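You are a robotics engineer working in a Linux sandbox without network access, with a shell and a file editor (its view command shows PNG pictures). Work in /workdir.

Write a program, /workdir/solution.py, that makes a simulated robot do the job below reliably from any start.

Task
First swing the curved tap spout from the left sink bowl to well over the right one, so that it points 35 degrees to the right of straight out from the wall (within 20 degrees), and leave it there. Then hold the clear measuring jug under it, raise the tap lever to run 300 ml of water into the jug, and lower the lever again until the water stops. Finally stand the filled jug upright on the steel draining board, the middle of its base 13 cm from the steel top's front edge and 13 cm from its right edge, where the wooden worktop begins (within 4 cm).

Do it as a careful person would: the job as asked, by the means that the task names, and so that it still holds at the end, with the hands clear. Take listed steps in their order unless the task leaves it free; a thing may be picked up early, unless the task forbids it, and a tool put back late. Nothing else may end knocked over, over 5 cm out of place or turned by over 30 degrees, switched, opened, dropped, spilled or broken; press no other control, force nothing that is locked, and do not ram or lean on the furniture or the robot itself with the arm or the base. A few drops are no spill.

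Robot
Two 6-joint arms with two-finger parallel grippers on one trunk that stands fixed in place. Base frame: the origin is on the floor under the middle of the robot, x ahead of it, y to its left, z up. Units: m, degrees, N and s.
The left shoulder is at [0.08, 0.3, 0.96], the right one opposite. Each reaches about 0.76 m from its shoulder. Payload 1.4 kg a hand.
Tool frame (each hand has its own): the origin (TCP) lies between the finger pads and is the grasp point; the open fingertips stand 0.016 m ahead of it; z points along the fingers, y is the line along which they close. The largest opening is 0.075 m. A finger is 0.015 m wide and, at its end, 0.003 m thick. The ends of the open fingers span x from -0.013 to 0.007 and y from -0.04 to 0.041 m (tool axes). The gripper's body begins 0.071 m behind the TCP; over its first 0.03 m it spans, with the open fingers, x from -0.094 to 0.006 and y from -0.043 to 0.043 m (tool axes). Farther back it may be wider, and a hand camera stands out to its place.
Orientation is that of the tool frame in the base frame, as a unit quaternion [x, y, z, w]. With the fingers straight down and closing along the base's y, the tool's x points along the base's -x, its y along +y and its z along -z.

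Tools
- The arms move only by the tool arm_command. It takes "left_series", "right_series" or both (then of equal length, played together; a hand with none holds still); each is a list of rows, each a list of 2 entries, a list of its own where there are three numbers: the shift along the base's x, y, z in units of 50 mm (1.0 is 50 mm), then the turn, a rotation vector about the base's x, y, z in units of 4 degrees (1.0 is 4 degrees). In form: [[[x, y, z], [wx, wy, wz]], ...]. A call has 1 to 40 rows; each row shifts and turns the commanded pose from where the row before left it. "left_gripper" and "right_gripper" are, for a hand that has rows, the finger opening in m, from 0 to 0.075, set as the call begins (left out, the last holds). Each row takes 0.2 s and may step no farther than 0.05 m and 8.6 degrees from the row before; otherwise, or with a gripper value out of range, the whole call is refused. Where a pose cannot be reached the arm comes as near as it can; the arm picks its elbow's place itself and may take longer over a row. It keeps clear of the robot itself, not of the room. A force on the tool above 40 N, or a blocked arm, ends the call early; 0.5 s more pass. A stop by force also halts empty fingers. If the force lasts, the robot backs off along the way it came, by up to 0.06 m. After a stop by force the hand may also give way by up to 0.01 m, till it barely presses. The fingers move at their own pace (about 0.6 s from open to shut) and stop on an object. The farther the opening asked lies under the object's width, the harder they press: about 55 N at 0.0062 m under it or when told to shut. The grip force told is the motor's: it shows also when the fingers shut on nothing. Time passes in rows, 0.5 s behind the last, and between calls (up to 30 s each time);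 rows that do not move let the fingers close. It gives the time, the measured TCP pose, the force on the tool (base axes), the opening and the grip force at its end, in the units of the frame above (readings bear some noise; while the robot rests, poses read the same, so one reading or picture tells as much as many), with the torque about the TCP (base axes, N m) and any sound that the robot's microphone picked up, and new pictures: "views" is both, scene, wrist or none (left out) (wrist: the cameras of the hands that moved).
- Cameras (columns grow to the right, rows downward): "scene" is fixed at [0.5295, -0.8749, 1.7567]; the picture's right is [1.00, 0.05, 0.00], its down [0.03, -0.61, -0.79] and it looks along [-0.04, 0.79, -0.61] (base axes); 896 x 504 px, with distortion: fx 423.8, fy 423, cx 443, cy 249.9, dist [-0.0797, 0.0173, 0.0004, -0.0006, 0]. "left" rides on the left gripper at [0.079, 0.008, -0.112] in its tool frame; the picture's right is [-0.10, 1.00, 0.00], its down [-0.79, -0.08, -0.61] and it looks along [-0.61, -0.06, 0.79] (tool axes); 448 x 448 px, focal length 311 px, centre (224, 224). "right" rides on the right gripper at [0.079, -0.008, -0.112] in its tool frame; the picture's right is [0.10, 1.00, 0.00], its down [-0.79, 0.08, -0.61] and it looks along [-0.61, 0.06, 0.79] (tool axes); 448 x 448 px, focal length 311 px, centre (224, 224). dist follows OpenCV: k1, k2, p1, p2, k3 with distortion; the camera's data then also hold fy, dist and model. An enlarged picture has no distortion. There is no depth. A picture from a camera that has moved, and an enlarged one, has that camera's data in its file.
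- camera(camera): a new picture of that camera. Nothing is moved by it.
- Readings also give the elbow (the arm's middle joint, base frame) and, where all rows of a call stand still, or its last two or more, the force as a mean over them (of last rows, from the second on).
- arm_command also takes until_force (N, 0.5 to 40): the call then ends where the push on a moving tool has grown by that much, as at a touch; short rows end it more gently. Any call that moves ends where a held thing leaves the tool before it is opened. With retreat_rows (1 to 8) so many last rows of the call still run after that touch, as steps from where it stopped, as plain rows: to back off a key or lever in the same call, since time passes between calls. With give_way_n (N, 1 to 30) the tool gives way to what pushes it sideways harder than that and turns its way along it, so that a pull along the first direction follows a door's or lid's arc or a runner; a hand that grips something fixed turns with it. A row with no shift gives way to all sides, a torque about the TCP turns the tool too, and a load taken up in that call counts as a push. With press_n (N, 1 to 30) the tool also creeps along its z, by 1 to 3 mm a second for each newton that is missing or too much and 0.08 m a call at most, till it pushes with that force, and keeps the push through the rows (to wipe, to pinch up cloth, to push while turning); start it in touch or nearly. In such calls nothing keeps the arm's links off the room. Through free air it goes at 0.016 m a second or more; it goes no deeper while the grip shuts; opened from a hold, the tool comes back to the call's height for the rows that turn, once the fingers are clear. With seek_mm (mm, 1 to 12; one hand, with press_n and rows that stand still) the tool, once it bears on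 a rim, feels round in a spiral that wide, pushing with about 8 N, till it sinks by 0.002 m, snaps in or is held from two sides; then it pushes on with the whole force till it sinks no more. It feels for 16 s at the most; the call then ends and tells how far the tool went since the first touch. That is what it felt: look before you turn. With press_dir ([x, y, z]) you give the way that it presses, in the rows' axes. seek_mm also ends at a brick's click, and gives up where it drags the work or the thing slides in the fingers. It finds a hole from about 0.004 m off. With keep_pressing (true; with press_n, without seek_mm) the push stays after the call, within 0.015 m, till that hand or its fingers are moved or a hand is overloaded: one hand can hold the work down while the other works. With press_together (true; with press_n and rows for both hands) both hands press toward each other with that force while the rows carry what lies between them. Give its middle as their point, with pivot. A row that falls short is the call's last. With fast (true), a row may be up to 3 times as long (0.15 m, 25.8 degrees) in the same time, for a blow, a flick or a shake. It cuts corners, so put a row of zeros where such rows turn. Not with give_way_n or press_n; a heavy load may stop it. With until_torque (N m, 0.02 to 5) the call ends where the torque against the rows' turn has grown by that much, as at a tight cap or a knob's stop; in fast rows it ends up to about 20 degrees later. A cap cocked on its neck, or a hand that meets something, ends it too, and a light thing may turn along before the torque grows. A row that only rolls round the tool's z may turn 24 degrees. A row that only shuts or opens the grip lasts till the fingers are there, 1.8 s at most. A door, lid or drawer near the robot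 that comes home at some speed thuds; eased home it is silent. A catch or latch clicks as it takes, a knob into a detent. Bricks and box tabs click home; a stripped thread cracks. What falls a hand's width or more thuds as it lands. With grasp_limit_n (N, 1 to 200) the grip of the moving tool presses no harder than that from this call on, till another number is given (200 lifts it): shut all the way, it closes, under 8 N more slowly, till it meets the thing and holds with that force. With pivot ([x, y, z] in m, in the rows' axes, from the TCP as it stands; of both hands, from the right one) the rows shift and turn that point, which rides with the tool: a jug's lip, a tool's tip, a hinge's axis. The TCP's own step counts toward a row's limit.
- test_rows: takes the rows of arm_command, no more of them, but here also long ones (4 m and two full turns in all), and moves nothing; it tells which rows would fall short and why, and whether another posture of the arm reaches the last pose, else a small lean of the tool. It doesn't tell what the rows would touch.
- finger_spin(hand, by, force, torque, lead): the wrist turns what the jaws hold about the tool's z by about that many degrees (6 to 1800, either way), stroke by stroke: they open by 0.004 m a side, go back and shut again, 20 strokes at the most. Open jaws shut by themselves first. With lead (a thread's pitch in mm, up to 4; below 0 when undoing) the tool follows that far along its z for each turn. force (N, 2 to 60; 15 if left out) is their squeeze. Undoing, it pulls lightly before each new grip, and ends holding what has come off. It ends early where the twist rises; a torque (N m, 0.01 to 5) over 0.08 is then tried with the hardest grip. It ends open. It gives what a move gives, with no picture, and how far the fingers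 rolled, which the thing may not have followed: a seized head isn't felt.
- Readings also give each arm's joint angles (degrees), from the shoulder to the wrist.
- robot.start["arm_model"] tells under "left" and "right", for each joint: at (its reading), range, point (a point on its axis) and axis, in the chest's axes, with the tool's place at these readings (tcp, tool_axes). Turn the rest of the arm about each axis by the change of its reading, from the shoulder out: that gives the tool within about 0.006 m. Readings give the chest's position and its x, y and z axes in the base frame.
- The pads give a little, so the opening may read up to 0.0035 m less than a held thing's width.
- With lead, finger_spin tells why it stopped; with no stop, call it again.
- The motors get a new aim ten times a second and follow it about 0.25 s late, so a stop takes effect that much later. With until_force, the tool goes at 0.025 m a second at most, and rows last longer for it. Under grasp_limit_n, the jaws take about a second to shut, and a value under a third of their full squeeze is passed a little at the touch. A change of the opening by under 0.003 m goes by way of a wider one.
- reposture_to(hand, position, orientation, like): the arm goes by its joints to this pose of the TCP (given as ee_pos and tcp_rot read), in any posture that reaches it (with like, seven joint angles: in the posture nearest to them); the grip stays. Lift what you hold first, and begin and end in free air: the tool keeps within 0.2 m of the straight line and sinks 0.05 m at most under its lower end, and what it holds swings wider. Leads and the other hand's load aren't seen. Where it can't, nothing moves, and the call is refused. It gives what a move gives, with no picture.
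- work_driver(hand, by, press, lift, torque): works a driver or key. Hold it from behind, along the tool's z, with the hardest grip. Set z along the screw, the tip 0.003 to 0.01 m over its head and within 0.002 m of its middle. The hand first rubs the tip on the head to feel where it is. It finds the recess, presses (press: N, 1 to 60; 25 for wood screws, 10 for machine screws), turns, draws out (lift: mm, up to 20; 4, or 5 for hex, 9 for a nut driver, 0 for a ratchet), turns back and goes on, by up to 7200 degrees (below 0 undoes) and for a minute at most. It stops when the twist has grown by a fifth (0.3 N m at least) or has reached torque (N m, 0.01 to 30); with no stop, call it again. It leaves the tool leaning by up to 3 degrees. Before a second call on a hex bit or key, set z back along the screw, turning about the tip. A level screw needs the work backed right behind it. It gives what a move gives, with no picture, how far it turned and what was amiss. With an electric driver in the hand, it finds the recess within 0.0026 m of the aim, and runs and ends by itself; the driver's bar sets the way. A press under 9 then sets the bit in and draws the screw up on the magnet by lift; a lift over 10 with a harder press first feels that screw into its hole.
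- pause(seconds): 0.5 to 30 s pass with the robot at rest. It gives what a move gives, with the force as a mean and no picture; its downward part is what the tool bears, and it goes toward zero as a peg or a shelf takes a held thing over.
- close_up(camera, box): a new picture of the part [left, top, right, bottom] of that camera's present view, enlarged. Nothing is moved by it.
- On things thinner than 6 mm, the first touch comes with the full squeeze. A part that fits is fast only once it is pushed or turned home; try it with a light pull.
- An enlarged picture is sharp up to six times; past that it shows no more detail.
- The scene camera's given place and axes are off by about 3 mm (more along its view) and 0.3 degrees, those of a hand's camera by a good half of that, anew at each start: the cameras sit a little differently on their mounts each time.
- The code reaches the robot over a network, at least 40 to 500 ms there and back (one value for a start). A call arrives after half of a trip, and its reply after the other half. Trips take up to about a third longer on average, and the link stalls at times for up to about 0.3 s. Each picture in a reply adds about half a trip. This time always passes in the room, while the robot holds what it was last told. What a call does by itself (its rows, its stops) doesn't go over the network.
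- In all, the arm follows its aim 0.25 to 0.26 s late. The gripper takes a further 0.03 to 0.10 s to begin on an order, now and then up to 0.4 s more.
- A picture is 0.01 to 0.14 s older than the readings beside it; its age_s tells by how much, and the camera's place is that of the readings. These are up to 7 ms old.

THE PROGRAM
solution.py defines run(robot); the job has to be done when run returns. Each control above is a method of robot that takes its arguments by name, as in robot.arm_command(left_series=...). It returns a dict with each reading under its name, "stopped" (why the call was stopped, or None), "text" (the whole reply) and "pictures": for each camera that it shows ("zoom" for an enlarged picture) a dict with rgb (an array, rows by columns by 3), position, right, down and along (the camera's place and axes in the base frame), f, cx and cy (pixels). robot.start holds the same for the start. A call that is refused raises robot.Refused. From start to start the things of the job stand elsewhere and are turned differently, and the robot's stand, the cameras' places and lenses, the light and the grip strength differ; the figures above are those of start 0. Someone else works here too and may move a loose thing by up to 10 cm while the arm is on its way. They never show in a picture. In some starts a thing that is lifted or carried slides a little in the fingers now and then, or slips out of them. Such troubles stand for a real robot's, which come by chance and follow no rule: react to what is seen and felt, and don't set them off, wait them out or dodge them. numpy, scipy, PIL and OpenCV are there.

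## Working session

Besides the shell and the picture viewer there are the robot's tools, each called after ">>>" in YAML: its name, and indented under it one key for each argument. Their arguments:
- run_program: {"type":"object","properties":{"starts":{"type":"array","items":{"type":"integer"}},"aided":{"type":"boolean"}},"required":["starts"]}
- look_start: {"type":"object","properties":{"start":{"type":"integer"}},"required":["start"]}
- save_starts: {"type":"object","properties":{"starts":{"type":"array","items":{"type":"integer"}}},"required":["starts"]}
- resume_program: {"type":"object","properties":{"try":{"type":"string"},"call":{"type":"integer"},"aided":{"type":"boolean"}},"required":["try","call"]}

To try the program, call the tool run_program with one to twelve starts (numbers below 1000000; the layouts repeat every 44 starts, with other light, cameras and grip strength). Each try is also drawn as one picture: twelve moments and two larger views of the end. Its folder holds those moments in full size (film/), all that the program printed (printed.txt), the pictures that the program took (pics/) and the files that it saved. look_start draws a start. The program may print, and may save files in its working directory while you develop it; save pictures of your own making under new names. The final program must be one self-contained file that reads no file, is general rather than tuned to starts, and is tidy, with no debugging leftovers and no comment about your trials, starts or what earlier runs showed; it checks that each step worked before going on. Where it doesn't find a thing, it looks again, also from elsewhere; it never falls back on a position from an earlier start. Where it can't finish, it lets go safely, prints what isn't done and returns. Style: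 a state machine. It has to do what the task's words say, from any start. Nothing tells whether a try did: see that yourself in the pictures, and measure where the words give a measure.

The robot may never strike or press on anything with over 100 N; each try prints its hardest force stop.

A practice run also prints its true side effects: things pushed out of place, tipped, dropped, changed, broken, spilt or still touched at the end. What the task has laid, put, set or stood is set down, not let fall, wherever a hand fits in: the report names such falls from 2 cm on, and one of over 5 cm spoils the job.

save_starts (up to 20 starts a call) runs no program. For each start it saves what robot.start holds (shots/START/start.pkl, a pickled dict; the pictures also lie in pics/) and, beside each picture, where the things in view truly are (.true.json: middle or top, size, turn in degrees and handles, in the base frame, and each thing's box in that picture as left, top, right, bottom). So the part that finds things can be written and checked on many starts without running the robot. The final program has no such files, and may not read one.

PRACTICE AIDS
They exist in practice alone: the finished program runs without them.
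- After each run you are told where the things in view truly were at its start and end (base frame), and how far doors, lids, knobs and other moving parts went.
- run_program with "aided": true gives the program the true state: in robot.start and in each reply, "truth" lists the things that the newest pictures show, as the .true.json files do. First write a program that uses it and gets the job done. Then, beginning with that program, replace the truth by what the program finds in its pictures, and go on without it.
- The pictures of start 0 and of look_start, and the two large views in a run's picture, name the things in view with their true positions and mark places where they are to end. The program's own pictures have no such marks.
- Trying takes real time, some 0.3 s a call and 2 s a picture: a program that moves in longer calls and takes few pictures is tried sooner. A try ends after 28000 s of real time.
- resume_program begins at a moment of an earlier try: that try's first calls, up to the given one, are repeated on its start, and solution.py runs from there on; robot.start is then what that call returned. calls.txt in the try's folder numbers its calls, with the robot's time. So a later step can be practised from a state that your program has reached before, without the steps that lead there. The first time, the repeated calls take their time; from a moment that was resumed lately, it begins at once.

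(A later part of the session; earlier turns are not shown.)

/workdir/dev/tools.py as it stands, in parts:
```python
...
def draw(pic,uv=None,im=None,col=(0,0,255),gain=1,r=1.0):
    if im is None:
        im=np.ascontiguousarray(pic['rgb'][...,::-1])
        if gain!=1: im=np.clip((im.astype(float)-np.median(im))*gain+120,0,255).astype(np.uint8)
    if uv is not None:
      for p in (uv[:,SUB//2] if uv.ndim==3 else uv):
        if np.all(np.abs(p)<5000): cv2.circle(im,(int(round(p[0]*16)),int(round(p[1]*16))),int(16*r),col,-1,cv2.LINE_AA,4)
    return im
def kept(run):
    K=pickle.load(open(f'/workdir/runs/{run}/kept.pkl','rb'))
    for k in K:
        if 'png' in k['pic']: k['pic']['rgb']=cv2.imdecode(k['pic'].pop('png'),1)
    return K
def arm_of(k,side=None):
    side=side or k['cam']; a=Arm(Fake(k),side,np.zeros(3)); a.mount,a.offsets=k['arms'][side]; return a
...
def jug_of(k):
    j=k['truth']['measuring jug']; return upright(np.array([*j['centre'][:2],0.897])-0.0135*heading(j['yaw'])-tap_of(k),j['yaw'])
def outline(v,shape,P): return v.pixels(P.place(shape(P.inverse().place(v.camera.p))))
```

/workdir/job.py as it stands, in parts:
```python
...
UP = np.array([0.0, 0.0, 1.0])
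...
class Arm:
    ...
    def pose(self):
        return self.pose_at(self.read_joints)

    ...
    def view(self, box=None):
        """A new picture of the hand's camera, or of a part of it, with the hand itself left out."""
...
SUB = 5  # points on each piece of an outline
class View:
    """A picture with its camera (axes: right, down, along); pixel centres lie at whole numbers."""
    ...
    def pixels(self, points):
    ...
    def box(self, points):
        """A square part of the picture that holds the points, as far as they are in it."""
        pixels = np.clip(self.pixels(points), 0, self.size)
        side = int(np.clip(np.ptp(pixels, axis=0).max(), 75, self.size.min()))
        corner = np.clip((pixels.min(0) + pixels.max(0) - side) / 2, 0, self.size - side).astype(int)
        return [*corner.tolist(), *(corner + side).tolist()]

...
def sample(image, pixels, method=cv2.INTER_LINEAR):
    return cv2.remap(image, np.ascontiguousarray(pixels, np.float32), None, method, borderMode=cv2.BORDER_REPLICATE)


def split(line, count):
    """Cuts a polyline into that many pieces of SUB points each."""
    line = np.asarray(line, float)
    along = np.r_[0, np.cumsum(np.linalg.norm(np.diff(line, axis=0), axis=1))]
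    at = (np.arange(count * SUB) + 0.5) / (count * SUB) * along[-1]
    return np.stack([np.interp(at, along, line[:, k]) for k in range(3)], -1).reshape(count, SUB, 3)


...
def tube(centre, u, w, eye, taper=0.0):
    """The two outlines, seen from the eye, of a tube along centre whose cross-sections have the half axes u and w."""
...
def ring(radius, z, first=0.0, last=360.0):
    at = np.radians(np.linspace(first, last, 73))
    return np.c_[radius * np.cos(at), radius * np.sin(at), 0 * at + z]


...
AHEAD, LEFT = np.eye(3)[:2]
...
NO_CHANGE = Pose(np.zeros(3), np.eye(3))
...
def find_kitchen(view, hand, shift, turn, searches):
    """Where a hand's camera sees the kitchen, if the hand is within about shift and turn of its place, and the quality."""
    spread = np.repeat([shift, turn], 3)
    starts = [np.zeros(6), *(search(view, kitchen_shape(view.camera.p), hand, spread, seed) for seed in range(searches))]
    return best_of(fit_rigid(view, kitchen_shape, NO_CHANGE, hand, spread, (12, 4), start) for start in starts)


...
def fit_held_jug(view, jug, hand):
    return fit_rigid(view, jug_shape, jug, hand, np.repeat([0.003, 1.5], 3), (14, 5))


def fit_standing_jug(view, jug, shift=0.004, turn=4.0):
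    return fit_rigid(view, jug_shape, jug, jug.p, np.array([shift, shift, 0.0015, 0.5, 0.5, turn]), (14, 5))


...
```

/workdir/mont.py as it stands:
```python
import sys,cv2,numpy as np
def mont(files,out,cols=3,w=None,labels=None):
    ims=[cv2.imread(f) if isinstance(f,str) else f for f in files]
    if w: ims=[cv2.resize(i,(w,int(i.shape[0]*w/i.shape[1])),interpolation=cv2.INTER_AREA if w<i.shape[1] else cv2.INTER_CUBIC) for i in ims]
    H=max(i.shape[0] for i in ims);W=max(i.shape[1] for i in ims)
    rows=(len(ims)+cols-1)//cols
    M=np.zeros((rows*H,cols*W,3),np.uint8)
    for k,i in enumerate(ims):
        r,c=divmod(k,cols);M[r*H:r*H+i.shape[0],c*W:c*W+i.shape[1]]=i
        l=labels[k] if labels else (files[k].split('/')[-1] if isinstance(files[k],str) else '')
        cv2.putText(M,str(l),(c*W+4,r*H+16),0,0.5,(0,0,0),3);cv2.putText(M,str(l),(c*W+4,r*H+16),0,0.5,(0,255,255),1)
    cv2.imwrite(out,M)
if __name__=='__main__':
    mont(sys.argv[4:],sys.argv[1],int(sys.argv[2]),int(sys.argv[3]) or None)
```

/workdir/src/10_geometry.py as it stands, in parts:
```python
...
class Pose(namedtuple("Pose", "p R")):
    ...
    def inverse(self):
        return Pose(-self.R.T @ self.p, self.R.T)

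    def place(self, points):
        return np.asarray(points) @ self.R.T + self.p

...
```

```bash
cd /workdir && cat > lg.sh <<'E'
#!/bin/bash
# lg.sh run [pattern]
sed 's/mixer knob/mk/; s/hold_under_spout/hus/; s/look_at_held_jug/lah/; s/ F=\[[^]]*\]//; s/ rot=\[[^]]*\]//; s/  */ /g' runs/$1/log.txt | grep -v "view camera $" | cut -c1-190 | grep -E "${2:-.}"
E
chmod +x lg.sh; ./lg.sh 016_start15 | sed -n '/take_jug/,$p' | grep -v "pause\|close_up" | cut -c1-170; for r in 7 10; do ./lg.sh 016_start$r "> (wrist|scene|in pl|turn|under|final|spout)|real|stopped"; done
```

```text
#34 t=91.0 take_jug/swing r at=[-0.434 -0.602 1.111] err=[ 1 -1 0] gap=0.0748 
#35 t=93.3 take_jug/glide r at=[-0.434 -0.601 0.985] err=[0 0 5] gap=0.0748 
#36 take_jug/jug_in_place/look/view camera TRUE jug [-0.323 -0.53 ] yaw -147.0 tilt 0 foot 0.897 spout 39.3 lever 0.0 mk 0.0
 > look right 0.22 [-4. -5. 3.] [ 0. -0.6 -0.6]
 > in place 0.14 [-0.319 -0.526 0.898] -147
#37 t=95.6 take_jug/glide r at=[-0.425 -0.593 0.983] err=[-1 1 2] gap=0.0748 
#38 t=97.8 take_jug/glide r at=[-0.378 -0.561 0.979] err=[-5 0 -3] gap=0.0748 
#39 t=98.9 take_jug/settle r at=[-0.372 -0.562 0.982] err=[-4 0 -2] gap=0.0748 
#40 t=100.5 take_jug/set_grip r at=[-0.372 -0.561 0.982] err=[-3 0 -2] gap=0.0182 
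#41 take_jug/lah/look/view camera TRUE jug [-0.315 -0.525] yaw -147.0 tilt 0 foot 0.897 spout 39.3 lever 0.0 mk 0.0
 > look right 0.19 [-3. 1. -2.] [-0.5 0.4 -0. ]
 > held 0.12 [65. -0. 79.] [-2.3 -0.5 0.8]
#42 t=106.0 take_jug/carry/glide r at=[-0.375 -0.563 0.997] err=[ -7 -1 -16] gap=0.018 
#43 hus/lah/look/view camera TRUE jug [-0.315 -0.526] yaw -147.0 tilt 4 foot 0.906 spout 39.3 lever 0.0 mk 0.0
 > look right 0.18 [-1. 1. -1.] [0. 0. 0.1]
 > held 0.12 [67. 0. 81.] [-3.3 -1.9 1.4]
#44 t=115.9 hus/carry/glide r at=[-0.222 -0.187 1.009] err=[ -4 -6 -15] gap=0.018 
#45 hus/lah/look/view camera TRUE jug [-0.167 -0.143] yaw -138.0 tilt 4 foot 0.892 spout 39.3 lever 0.0 mk 0.0
 > look right 0.16 [0. 0. 0.] [0. 0. 0.]
 > held 0.16 [72. 3. 81.] [-2.1 -0.3 3.2]
#46 t=121.9 hus/carry/glide r at=[-0.181 -0.159 0.965] err=[ -9 -7 -24] gap=0.018 
#47 t=123.0 hus/settle r at=[-0.172 -0.152 0.969] err=[ -5 -4 -24] gap=0.018 
#48 hus/lah/look/view camera TRUE jug [-0.126 -0.11 ] yaw -136.0 tilt 6 foot 0.855 spout 39.3 lever 0.0 mk 0.0
 > look right 0.19 [ -4. -6. -27.] [-2.2 0.2 0.1]
 > held 0.11 [70. 3. 83.] [-0.2 2.2 3.3]
 > under [ -6. -7. -32.] 0.023444312095495246
#49 t=128.0 hus/carry/glide r at=[-0.178 -0.157 0.953] err=[ -5 -5 -37] gap=0.018 
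#50 t=129.2 hus/settle r at=[-0.175 -0.155 0.97 ] err=[ -3 -4 -37] gap=0.018 
#51 hus/lah/look/view camera TRUE jug [-0.12 -0.107] yaw -137.0 tilt 11 foot 0.884 spout 39.3 lever 0.0 mk 0.0
 > look right 0.2 [4. 0. 0.] [ 0.1 -0. -0.1]
 > held 0.1 [70. 5. 82.] [-0.3 0.7 4.4]
 > under [5. 0. 2.] 0.02275721488826955
#52 t=131.9 grip_lever/swing l at=[-0.237 0.029 1.103] err=[-3 -3 -2] gap=0.0497 
#53 t=133.8 grip_lever/glide l at=[-0.158 0.039 1.058] err=[-4 -2 -4] gap=0.0497 
#54 grip_lever/look/view camera TRUE jug [-0.12 -0.107] yaw -137.0 tilt 11 foot 0.884 spout 39.3 lever 0.0 mk 0.0
 > look left 0.32 [ 2. -4. -5.] [-0. -0.2 0. ]
#55 t=136.2 grip_lever/glide l at=[-0.066 0.049 1.033] err=[-1 -2 4] gap=0.0497 
#56 grip_lever/look/view camera TRUE jug [-0.12 -0.107] yaw -137.0 tilt 11 foot 0.884 spout 39.3 lever 0.0 mk 0.0
 > look left 0.31 [ 1. -1. 1.] [-0. 0.1 0.1]
#57 t=139.0 grip_lever/glide l at=[0.003 0.058 1.022] err=[-2 -1 6] gap=0.0497 
#58 t=140.1 grip_lever/settle l at=[0.006 0.059 1.018] err=[-1 -1 8] gap=0.0497 
#59 t=141.7 grip_lever/set_grip l at=[0.006 0.06 1.017] err=[-1 -1 7] gap=0.0091 
#60 fill/water_view/view camera TRUE jug [-0.12 -0.107] yaw -136.0 tilt 11 foot 0.885 spout 39.3 lever 0.1 mk 0.0
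#62 t=145.4 fill/run_water l at=[0.007 0.057 1.017] err=[0 0 7] gap=0.0092 
#64 fill/water_view/view camera TRUE jug [-0.12 -0.107] yaw -136.0 tilt 11 foot 0.885 spout 39.3 lever -0.0 mk -0.4
#66 t=150.9 fill/run_water l at=[0.007 0.057 1.017] err=[ 0 -1 7] gap=0.0092 
#68 fill/water_view/view camera TRUE jug [-0.121 -0.108] yaw -136.0 tilt 10 foot 0.881 spout 39.3 lever -0.0 mk -0.5
#70 t=156.2 fill/run_water l at=[0.008 0.057 1.018] err=[ 1 -1 8] gap=0.0092 
#72 fill/water_view/view camera TRUE jug [-0.123 -0.109] yaw -136.0 tilt 9 foot 0.877 spout 39.3 lever -0.0 mk -1.7
#74 t=161.0 fill/run_water l at=[0.008 0.057 1.017] err=[ 1 -1 7] gap=0.0092 
#76 fill/water_view/view camera TRUE jug [-0.124 -0.109] yaw -136.0 tilt 8 foot 0.875 spout 39.3 lever -0.0 mk -1.6
#78 t=165.7 fill/run_water l at=[0.008 0.059 1.017] err=[1 1 7] gap=0.0092 
#80 fill/water_view/view camera TRUE jug [-0.125 -0.11 ] yaw -136.0 tilt 8 foot 0.872 spout 39.3 lever -0.0 mk -1.4
#82 t=170.1 fill/run_water l at=[0.008 0.057 1.017] err=[ 1 -1 7] gap=0.0092 
#84 fill/water_view/view camera TRUE jug [-0.125 -0.11 ] yaw -136.0 tilt 7 foot 0.87 spout 39.3 lever -0.0 mk -1.2
#86 t=173.6 leave_lever/set_grip l at=[0.007 0.058 1.015] err=[0 0 5] gap=0.05 
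#87 t=176.3 leave_lever/glide l at=[-0.063 0.05 1.016] err=[ 2 -1 -12] gap=0.05 
#88 leave_lever/look/view camera TRUE jug [-0.125 -0.11 ] yaw -136.0 tilt 7 foot 0.869 spout 39.3 lever -0.0 mk -1.2
 > look left 0.26 [-2. 0. -1.] [0.1 0.4 0. ]
#89 t=179.7 leave_lever/glide l at=[-0.23 0.032 1.104] err=[3 0 0] gap=0.05 
#90 t=182.7 leave_lever/swing l at=[-0.404 0.033 1.155] err=[ 4 2 -5] gap=0.05 
#91 leave_spout/lah/look/view camera TRUE jug [-0.125 -0.11 ] yaw -136.0 tilt 7 foot 0.868 spout 39.3 lever -0.0 mk -1.2
 > look right 0.17 [-1. -1. 0.] [-0.3 0.3 0.2]
 > held 0.12 [68. 3. 79.] [0.1 1.5 3.2]
#92 t=188.8 leave_spout/carry/glide r at=[-0.223 -0.193 0.988] err=[ -8 -10 -66] gap=0.0185 
#93 t=190.1 leave_spout/settle r at=[-0.222 -0.188 1. ] err=[-10 -11 -71] gap=0.0185 
#94 stand_jug/lah/look/view camera TRUE jug [-0.167 -0.136] yaw -136.0 tilt 4 foot 0.906 spout 39.3 lever -0.0 mk -1.2
 > look right 0.17 [-1. 5. 3.] [-0.1 0.4 -0.5]
 > held 0.13 [67. 3. 83.] [0.4 2.5 2.9]
#95 t=200.2 stand_jug/carry/glide r at=[-0.425 -0.536 1.003] err=[-11 0 -29] gap=0.0185 
#96 stand_jug/lah/look/view camera TRUE jug [-0.353 -0.54 ] yaw 171.0 tilt 5 foot 0.918 spout 39.3 lever -0.0 mk -1.2
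 > look right 0.29 [ 7. 8. 14.] [ 0.8 -1.1 0.7]
 > held 0.13 [65. 2. 84.] [0.3 4.9 1.8]
#97 t=202.5 stand_jug/carry/glide r at=[-0.423 -0.537 0.992] err=[-12 -2 -27] gap=0.0185 
#98 t=205.6 stand_jug/carry/glide r at=[-0.418 -0.536 0.984] err=[ 1 -1 4] gap=0.0185 
#99 t=207.3 let_go/set_grip r at=[-0.419 -0.535 0.983] err=[1 0 2] gap=0.0747 
#100 t=209.7 let_go/glide r at=[-0.487 -0.519 0.98 ] err=[ 0 0 -1] gap=0.0747 
#101 let_go/jug_in_place/look/view camera TRUE jug [-0.353 -0.551] yaw 168.0 tilt 0 foot 0.897 spout 39.3 lever -0.0 mk -1.2
 > look right 0.3 [ 1. -0. -1.] [ 0.3 -0.4 -0.3]
 > in place 0.19 [-0.347 -0.551 0.898] 168
#102 t=212.8 let_go/glide r at=[-0.488 -0.519 1.107] err=[-1 0 -4] gap=0.0747 
#103 t=217.8 check_jug/swing r at=[-0.626 -0.934 1.154] err=[ 1 1 -1] gap=0.0747 
 > final [ 0.00753742 -0.00337262 0.00080316]
real 474 cpu 54
 > spout -44.0 0.2
 > spout 40.8 0.23
 > scene jug 0.19 [-0.322 -0.522 0.896] -151
 > wrist jug 0.16 [-0.321 -0.521 0.896] -147
 > turn -15 [-0.27 -0.53 0.897] -163 dip 50
 > in place 0.21 [-0.321 -0.52 0.896] -149
 > wrist jug 0.17 [-0.27 -0.532 0.896] -164
 > in place 0.16 [-0.27 -0.532 0.896] -165
 > under [-3. 2. -6.] 0.0042390271103577674
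 > in place 0.16 [-0.353 -0.539 0.899] -175
 > final [0.00215061 0.00850415 0.00169743]
real 405 cpu 44
 > spout -42.8 0.19
 > spout 39.8 0.22
 > scene jug 0.31 [-0.317 -0.536 0.898] -4
 > wrist jug 0.17 [-0.318 -0.536 0.896] -4
 > turn 79 [-0.33 -0.53 0.897] 76 dip 50
 > in place 0.16 [-0.318 -0.535 0.895] 0
 > wrist jug 0.17 [-0.321 -0.536 0.895] 66
 > turn 79 [-0.33 -0.53 0.897] 146 dip 50
 > in place 0.2 [-0.324 -0.536 0.894] 66
 > wrist jug 0.15 [-0.322 -0.532 0.897] 144
 > in place 0.17 [-0.316 -0.532 0.896] 148
 > under [-4. 3. -2.] 0.0021698648968847324
 > in place 0.16 [-0.357 -0.552 0.897] 134
 > final [-0.00160356 -0.00384803 -0.00021315]
real 501 cpu 44
```

```bash
cd /workdir && python3 - <<'E'
import sys; sys.path.insert(0,'dev')
from tools import *
ims=[]
for r in '016_start7','016_start10','016_start15':
    Z=[k for k in kept(r) if k['zoom'] and 'water' in k['tag']]
    ims+=[draw(Z[i]['pic']) for i in(0,1,3,6)]
mont(ims,'v/a.png',4)
E
```

```text
(no output)
```

View /workdir/v/a.png

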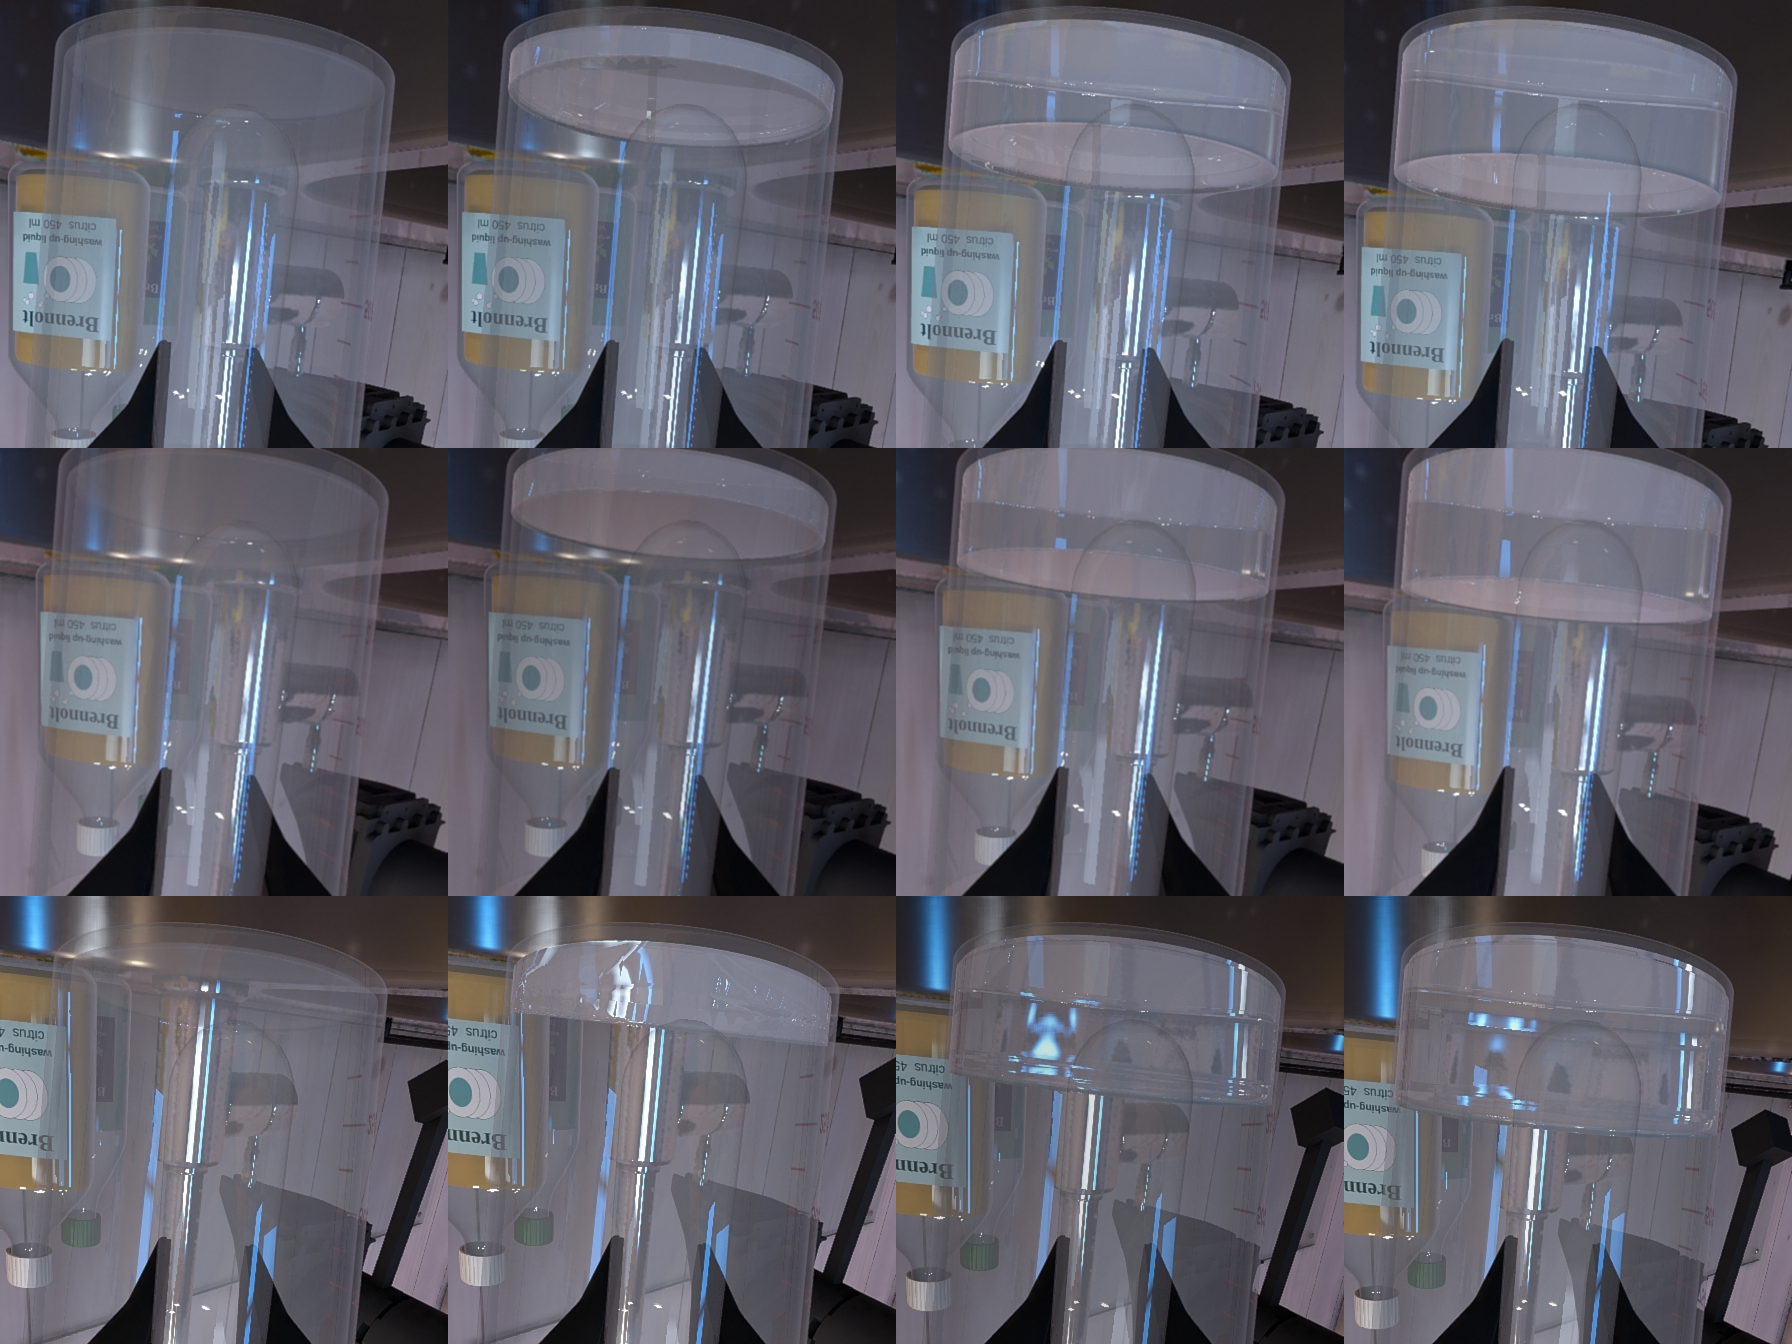

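```bash
cd /workdir && python3 - <<'E'
import sys; sys.path.insert(0,'dev')
from tools import *
ims=[]
Z=[k for k in kept('016_start7') if k['zoom'] and 'water' in k['tag']]
for i in 0,6:
    k=Z[i]; a=arm_of(k); v=a.view(); J,q=fit_held_jug(v,a.pose@k['held'],a.pose.p); print(q)
    im=cv2.resize(draw(k['pic'],gain=2.5),None,fx=2,fy=2,interpolation=cv2.INTER_CUBIC)
    ims.append(draw(None,outline(v,jug_shape,J)*2+0.5,im,r=1.2))
mont(ims,'v/a.png',2)
E
```

```text
0.18811443553251378
0.1304864210240981
```

View /workdir/v/a.png

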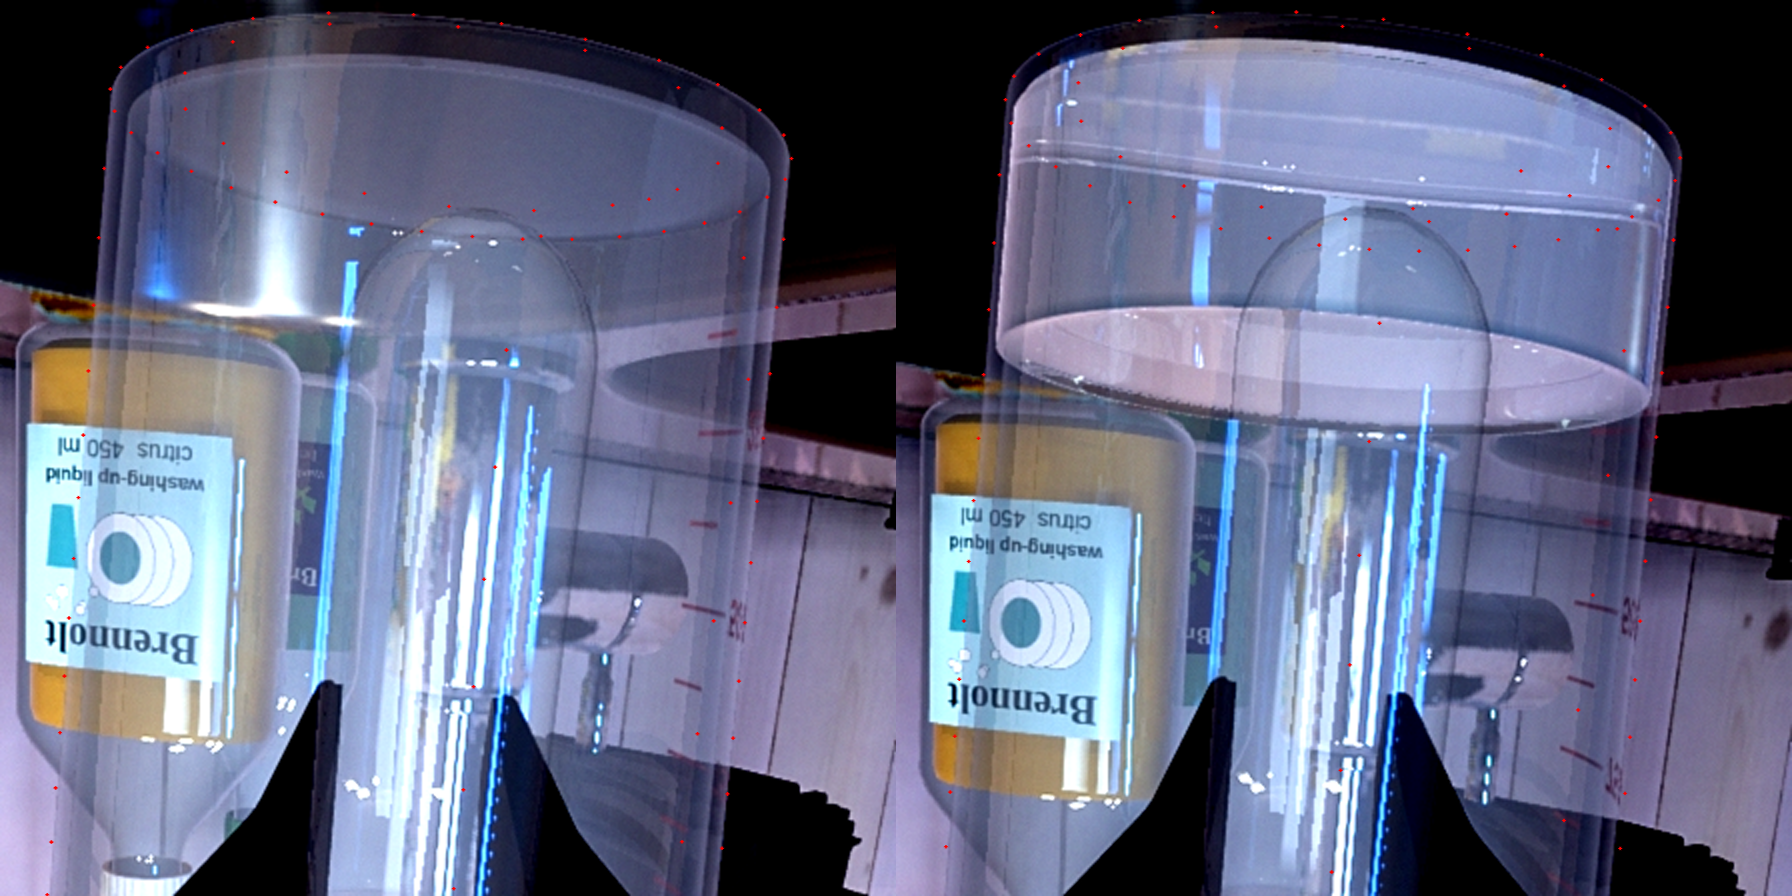

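```bash
cd /workdir && python3 - <<'E'
import sys; sys.path.insert(0,'dev')
from tools import *
ims=[]
for r,tags in ('016_start1',[('inspect',0),('take_jug/jug',0)]),('016_start10',[('inspect',1),('turn_jug/jug',1)]),('016_start15',[('inspect',0)]),('016_start7',[('take_jug/look',0)]):
  K=kept(r)
  for t,i in tags:
    k=[k for k in K if k['tag'].startswith(t)][i]; a=arm_of(k); v=a.view(); M,q=find_kitchen(v,a.pose.p,.006,1.2,0); v.camera=M.inverse()@v.camera
    J,q=fit_standing_jug(v,jug_of(k)); print(q); uv=outline(v,jug_shape,J)
    b=v.box(J.place(np.r_[ring(.1,0),ring(.1,.15)])); s=600/(b[2]-b[0])
    im=cv2.resize(draw(k['pic'],gain=2.0)[b[1]:b[3],b[0]:b[2]],(600,600),interpolation=cv2.INTER_CUBIC)
    ims.append(draw(None,(uv-b[:2]+.5)*s-.5,im,r=1.3))
mont(ims,'v/a.png',3)
E
```

```text
0.15866324189421419
0.18477180269029406
0.16457824957998177
0.19567364018137862
0.1591033935546875
0.1292821640192076
```

View /workdir/v/a.png

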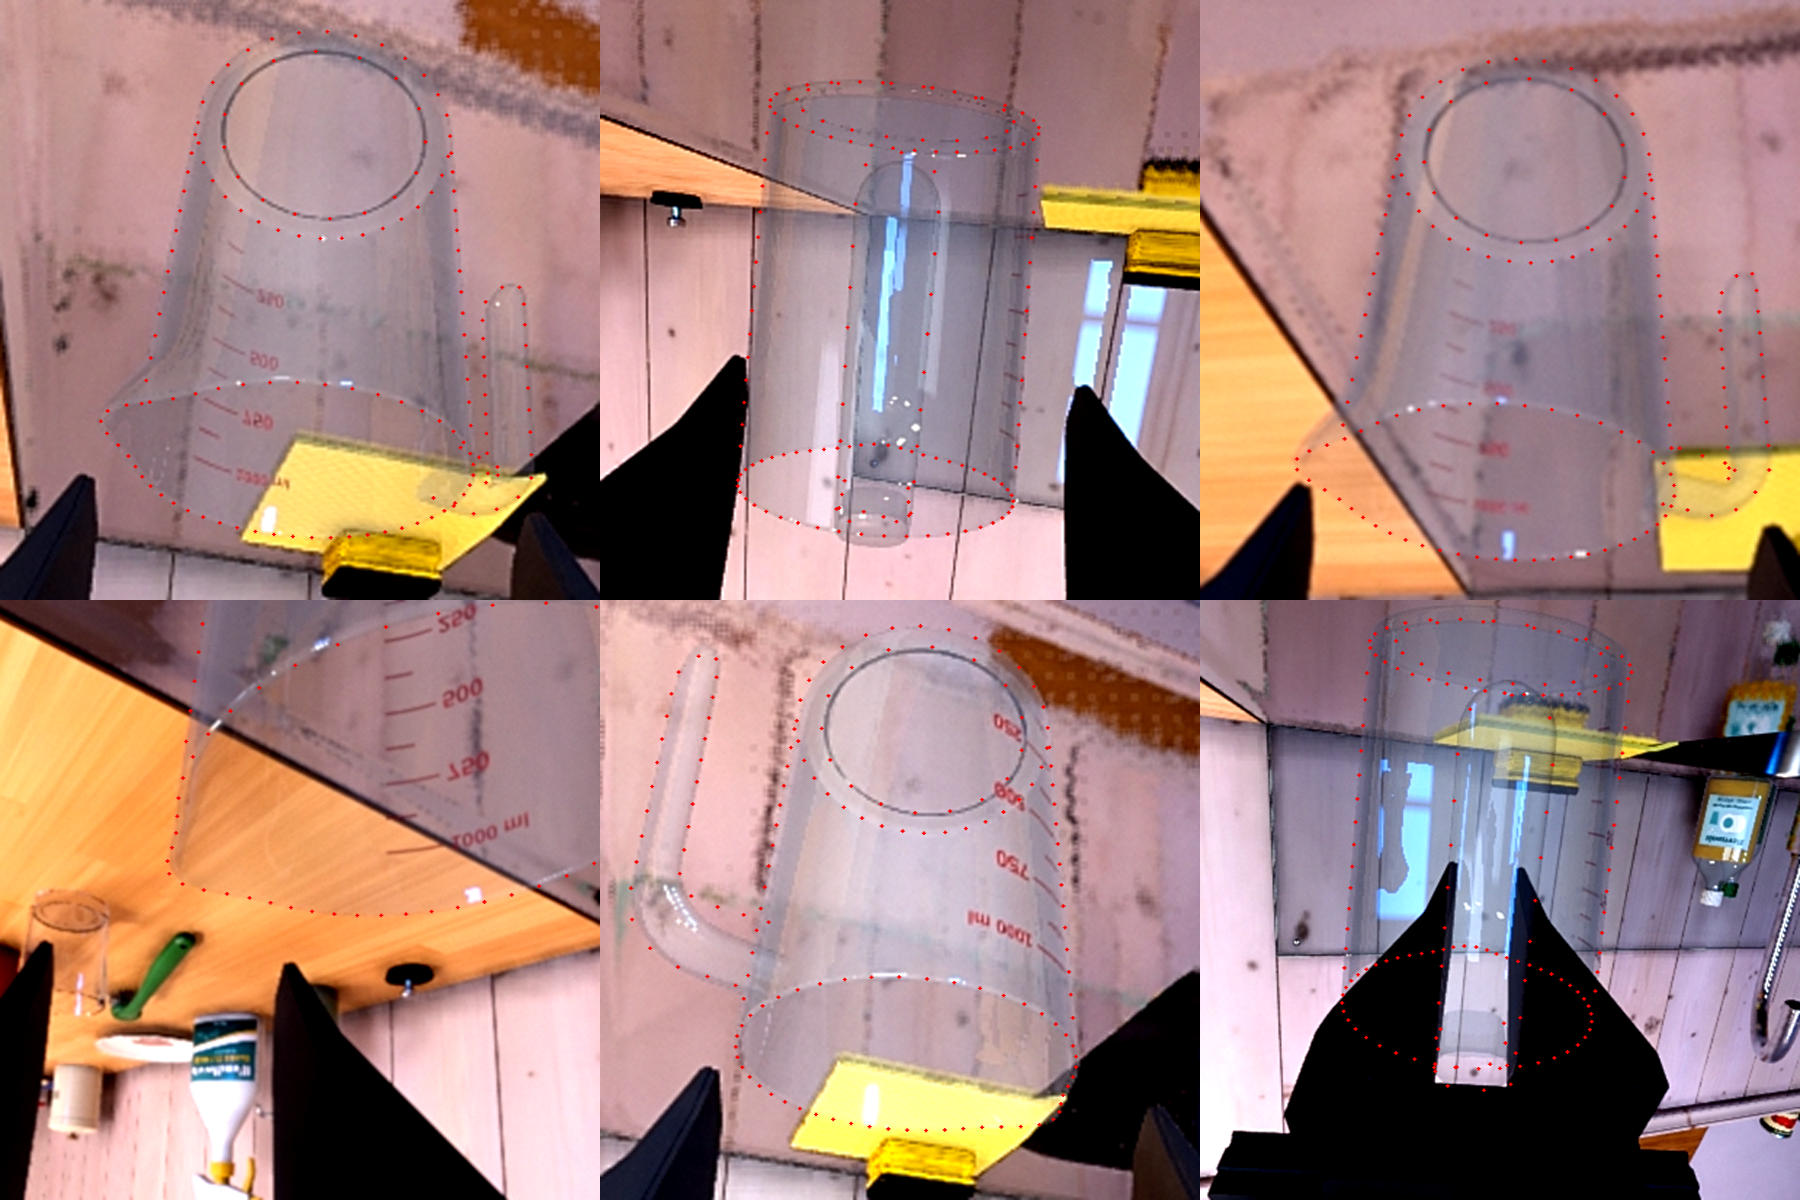

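```bash
cd /workdir && cat > dev/jugm.py <<'E'
from tools import *
JP=dict(r0=0.05,tp=0.0616,cv=0.0,H=0.146,R=0.059,lip=0.0132,lw=15.,rb=0.0492,zb=0.002,ri=0.0475,zf=0.0045,wall=0.002,rc=0.0406,
 x1=0.095,x0=0.0924,z0=0.038,L=0.011,t0=0.0045,t1=0.0045,t2=0.007,t3=0.008,w0=0.0107,w1=0.0107,w2=0.0107,ar=0.016,za=0.114,zw=0.127,q=1.6,
 a0=-118.,a1=-104.,a2=-110.,k1=0.021,k2=0.037,k3=0.052,k4=0.067,k5=0.082,k6=0.096,k7=0.109,k8=0.122)
STEP={k:(1.0 if k in('lw','a0','a1','a2') else 0.1 if k=='q' else 0.01 if k=='tp' else 0.001) for k in JP}
def rad(p,z): return p['r0']+p['tp']*z+p['cv']*4*z*(0.146-z)/0.146**2
def parts(p,eye):
    at=np.linspace(0,360,73); P={}
    P['rim']=split(ring(1.0,0.0)*(p['R']+p['lip']*np.exp(-((at-180)/p['lw'])**2))[:,None]+p['H']*UP,48)
    P['base']=split(ring(p['rb'],p['zb']),32); P['floor']=split(ring(p['ri'],p['zf']),32); P['contact']=split(ring(p['rc'],0),24)
    h=np.linspace(0.008,0.135,8)[:,None]; r=rad(p,h)
    P['sides']=np.concatenate([split(l,14) for l in tube(h*UP,r*AHEAD,r*LEFT,eye,p['tp'])]); r=r-p['wall']
    P['inner']=np.concatenate([split(l,14) for l in tube(h*UP,r*AHEAD,r*LEFT,eye,p['tp'])])
    b=np.radians(np.linspace(0,90,9)); arc=np.c_[p['x1']-p['ar']+p['ar']*np.cos(b),0*b,p['za']+p['ar']*np.sin(b)]
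    c=split(np.r_[[[p['x0'],0,p['z0']]],arc,[[0.06,0,p['zw']]]],14).reshape(-1,3); s=np.linspace(0,1,len(c))
    t=np.interp(s,[0,.5,.8,1],[p['t0'],p['t1'],p['t2'],p['t3']]); w=np.interp(s,[0,.55,1],[p['w0'],p['w1'],p['w2']])
    al=np.gradient(c,axis=0); al/=np.linalg.norm(al,axis=1,keepdims=True); ac=np.cross(LEFT,al)
    n=np.cross(al,eye-c); nu,nw=(n*ac).sum(1)*t,n[:,1]*w; q=p['q']; N=(abs(nu)**q+abs(nw)**q)**((q-1)/q)
    off=(t*np.sign(nu)*abs(nu)**(q-1)/N)[:,None]*ac+np.outer(w*np.sign(nw)*abs(nw)**(q-1)/N,LEFT)
    P['handle']=np.r_[c+off,c-off].reshape(-1,SUB,3)
    hx=np.array([p['t0'],p['w0'],p['L']]); sg=(eye-c[0])/hx; sg/=np.linalg.norm(sg); sd=np.cross(sg,UP); sd/=np.linalg.norm(sd); a=np.linspace(0,np.pi,19)
    P['tip']=split(c[0]+(np.outer(np.cos(a),sd)+np.outer(np.sin(a),np.cross(sg,sd)))*hx,5)
    P['ticks']=np.concatenate([split(ring(rad(p,p[f'k{i}']),p[f'k{i}'],p['a0'],p['a1'] if i%2==0 else p['a2']),1) for i in range(1,9)])
    return P
def shape(p,eye): return np.concatenate(list(parts(p,eye).values()))
NAMES=np.concatenate([[k]*len(v) for k,v in parts(JP,np.array([.3,.1,.2])).items()])
E
cat > t22.py <<'E'
import sys; sys.path.insert(0,'dev')
from jugm import *
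def views(run):
    out=[]; K=kept(run)
    for k,k2 in zip(K,K[1:]+K[-1:]):
        t=k['tag']; water=k['volume']>0 or (out and out[-1]['water']) or ('water' in t and sum('water' in o['tag'] for o in out)>=2)
        if k['cam']=='scene' and k['zoom'] and 'seek' in t: v=View(k['pic'],k['to_sink']); J=jug_of(k); kind='stand'
        elif k['cam']=='right' and not t.startswith('place'):
            a=arm_of(k); a.mount,a.offsets=k2['arms']['right']; v=a.view()
            if k['held'] is None: J=jug_of(k); kind='stand'
            else: J=a.pose@(k2['held'] or k['held']); kind='held'
        else: continue
        out.append(dict(run=run,tag=t,pic=k['pic'],cam=v.camera,hidden=v.hidden,J=J,kind=kind,water=bool(water),zoom=k['zoom'],up=k['cam']))
    return out
if __name__=='__main__':
    V=sum((views(f'016_start{i}') for i in(1,7,10,15)),[]); pickle.dump(V,open('dev/v22.pkl','wb')); print(len(V),sum(v['water'] for v in V))
    # unproject red marks
    ims=[]
    for d in V:
        if d['kind']=='stand' and d['up']=='right' and 'inspect' in d['tag']:
            v=View(d['pic'],NO_CHANGE); v.camera=d['cam']; v.hidden=d['hidden']; J,q=fit_standing_jug(v,d['J'])
            A,Z=np.meshgrid(np.radians(np.arange(-180,180,.6)),np.arange(.15,0,-.0005)); r=rad(JP,Z)
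            im=sample(d['pic']['rgb'],v.pixels(J.place(np.dstack([r*np.cos(A),r*np.sin(A),Z]))))[...,::-1]; ims.append(np.clip((im-np.median(im))*2.5+128,0,255).astype(np.uint8))
    mont(ims,'v/a.png',3)
E
python3 t22.py
```

```text
93 48
```

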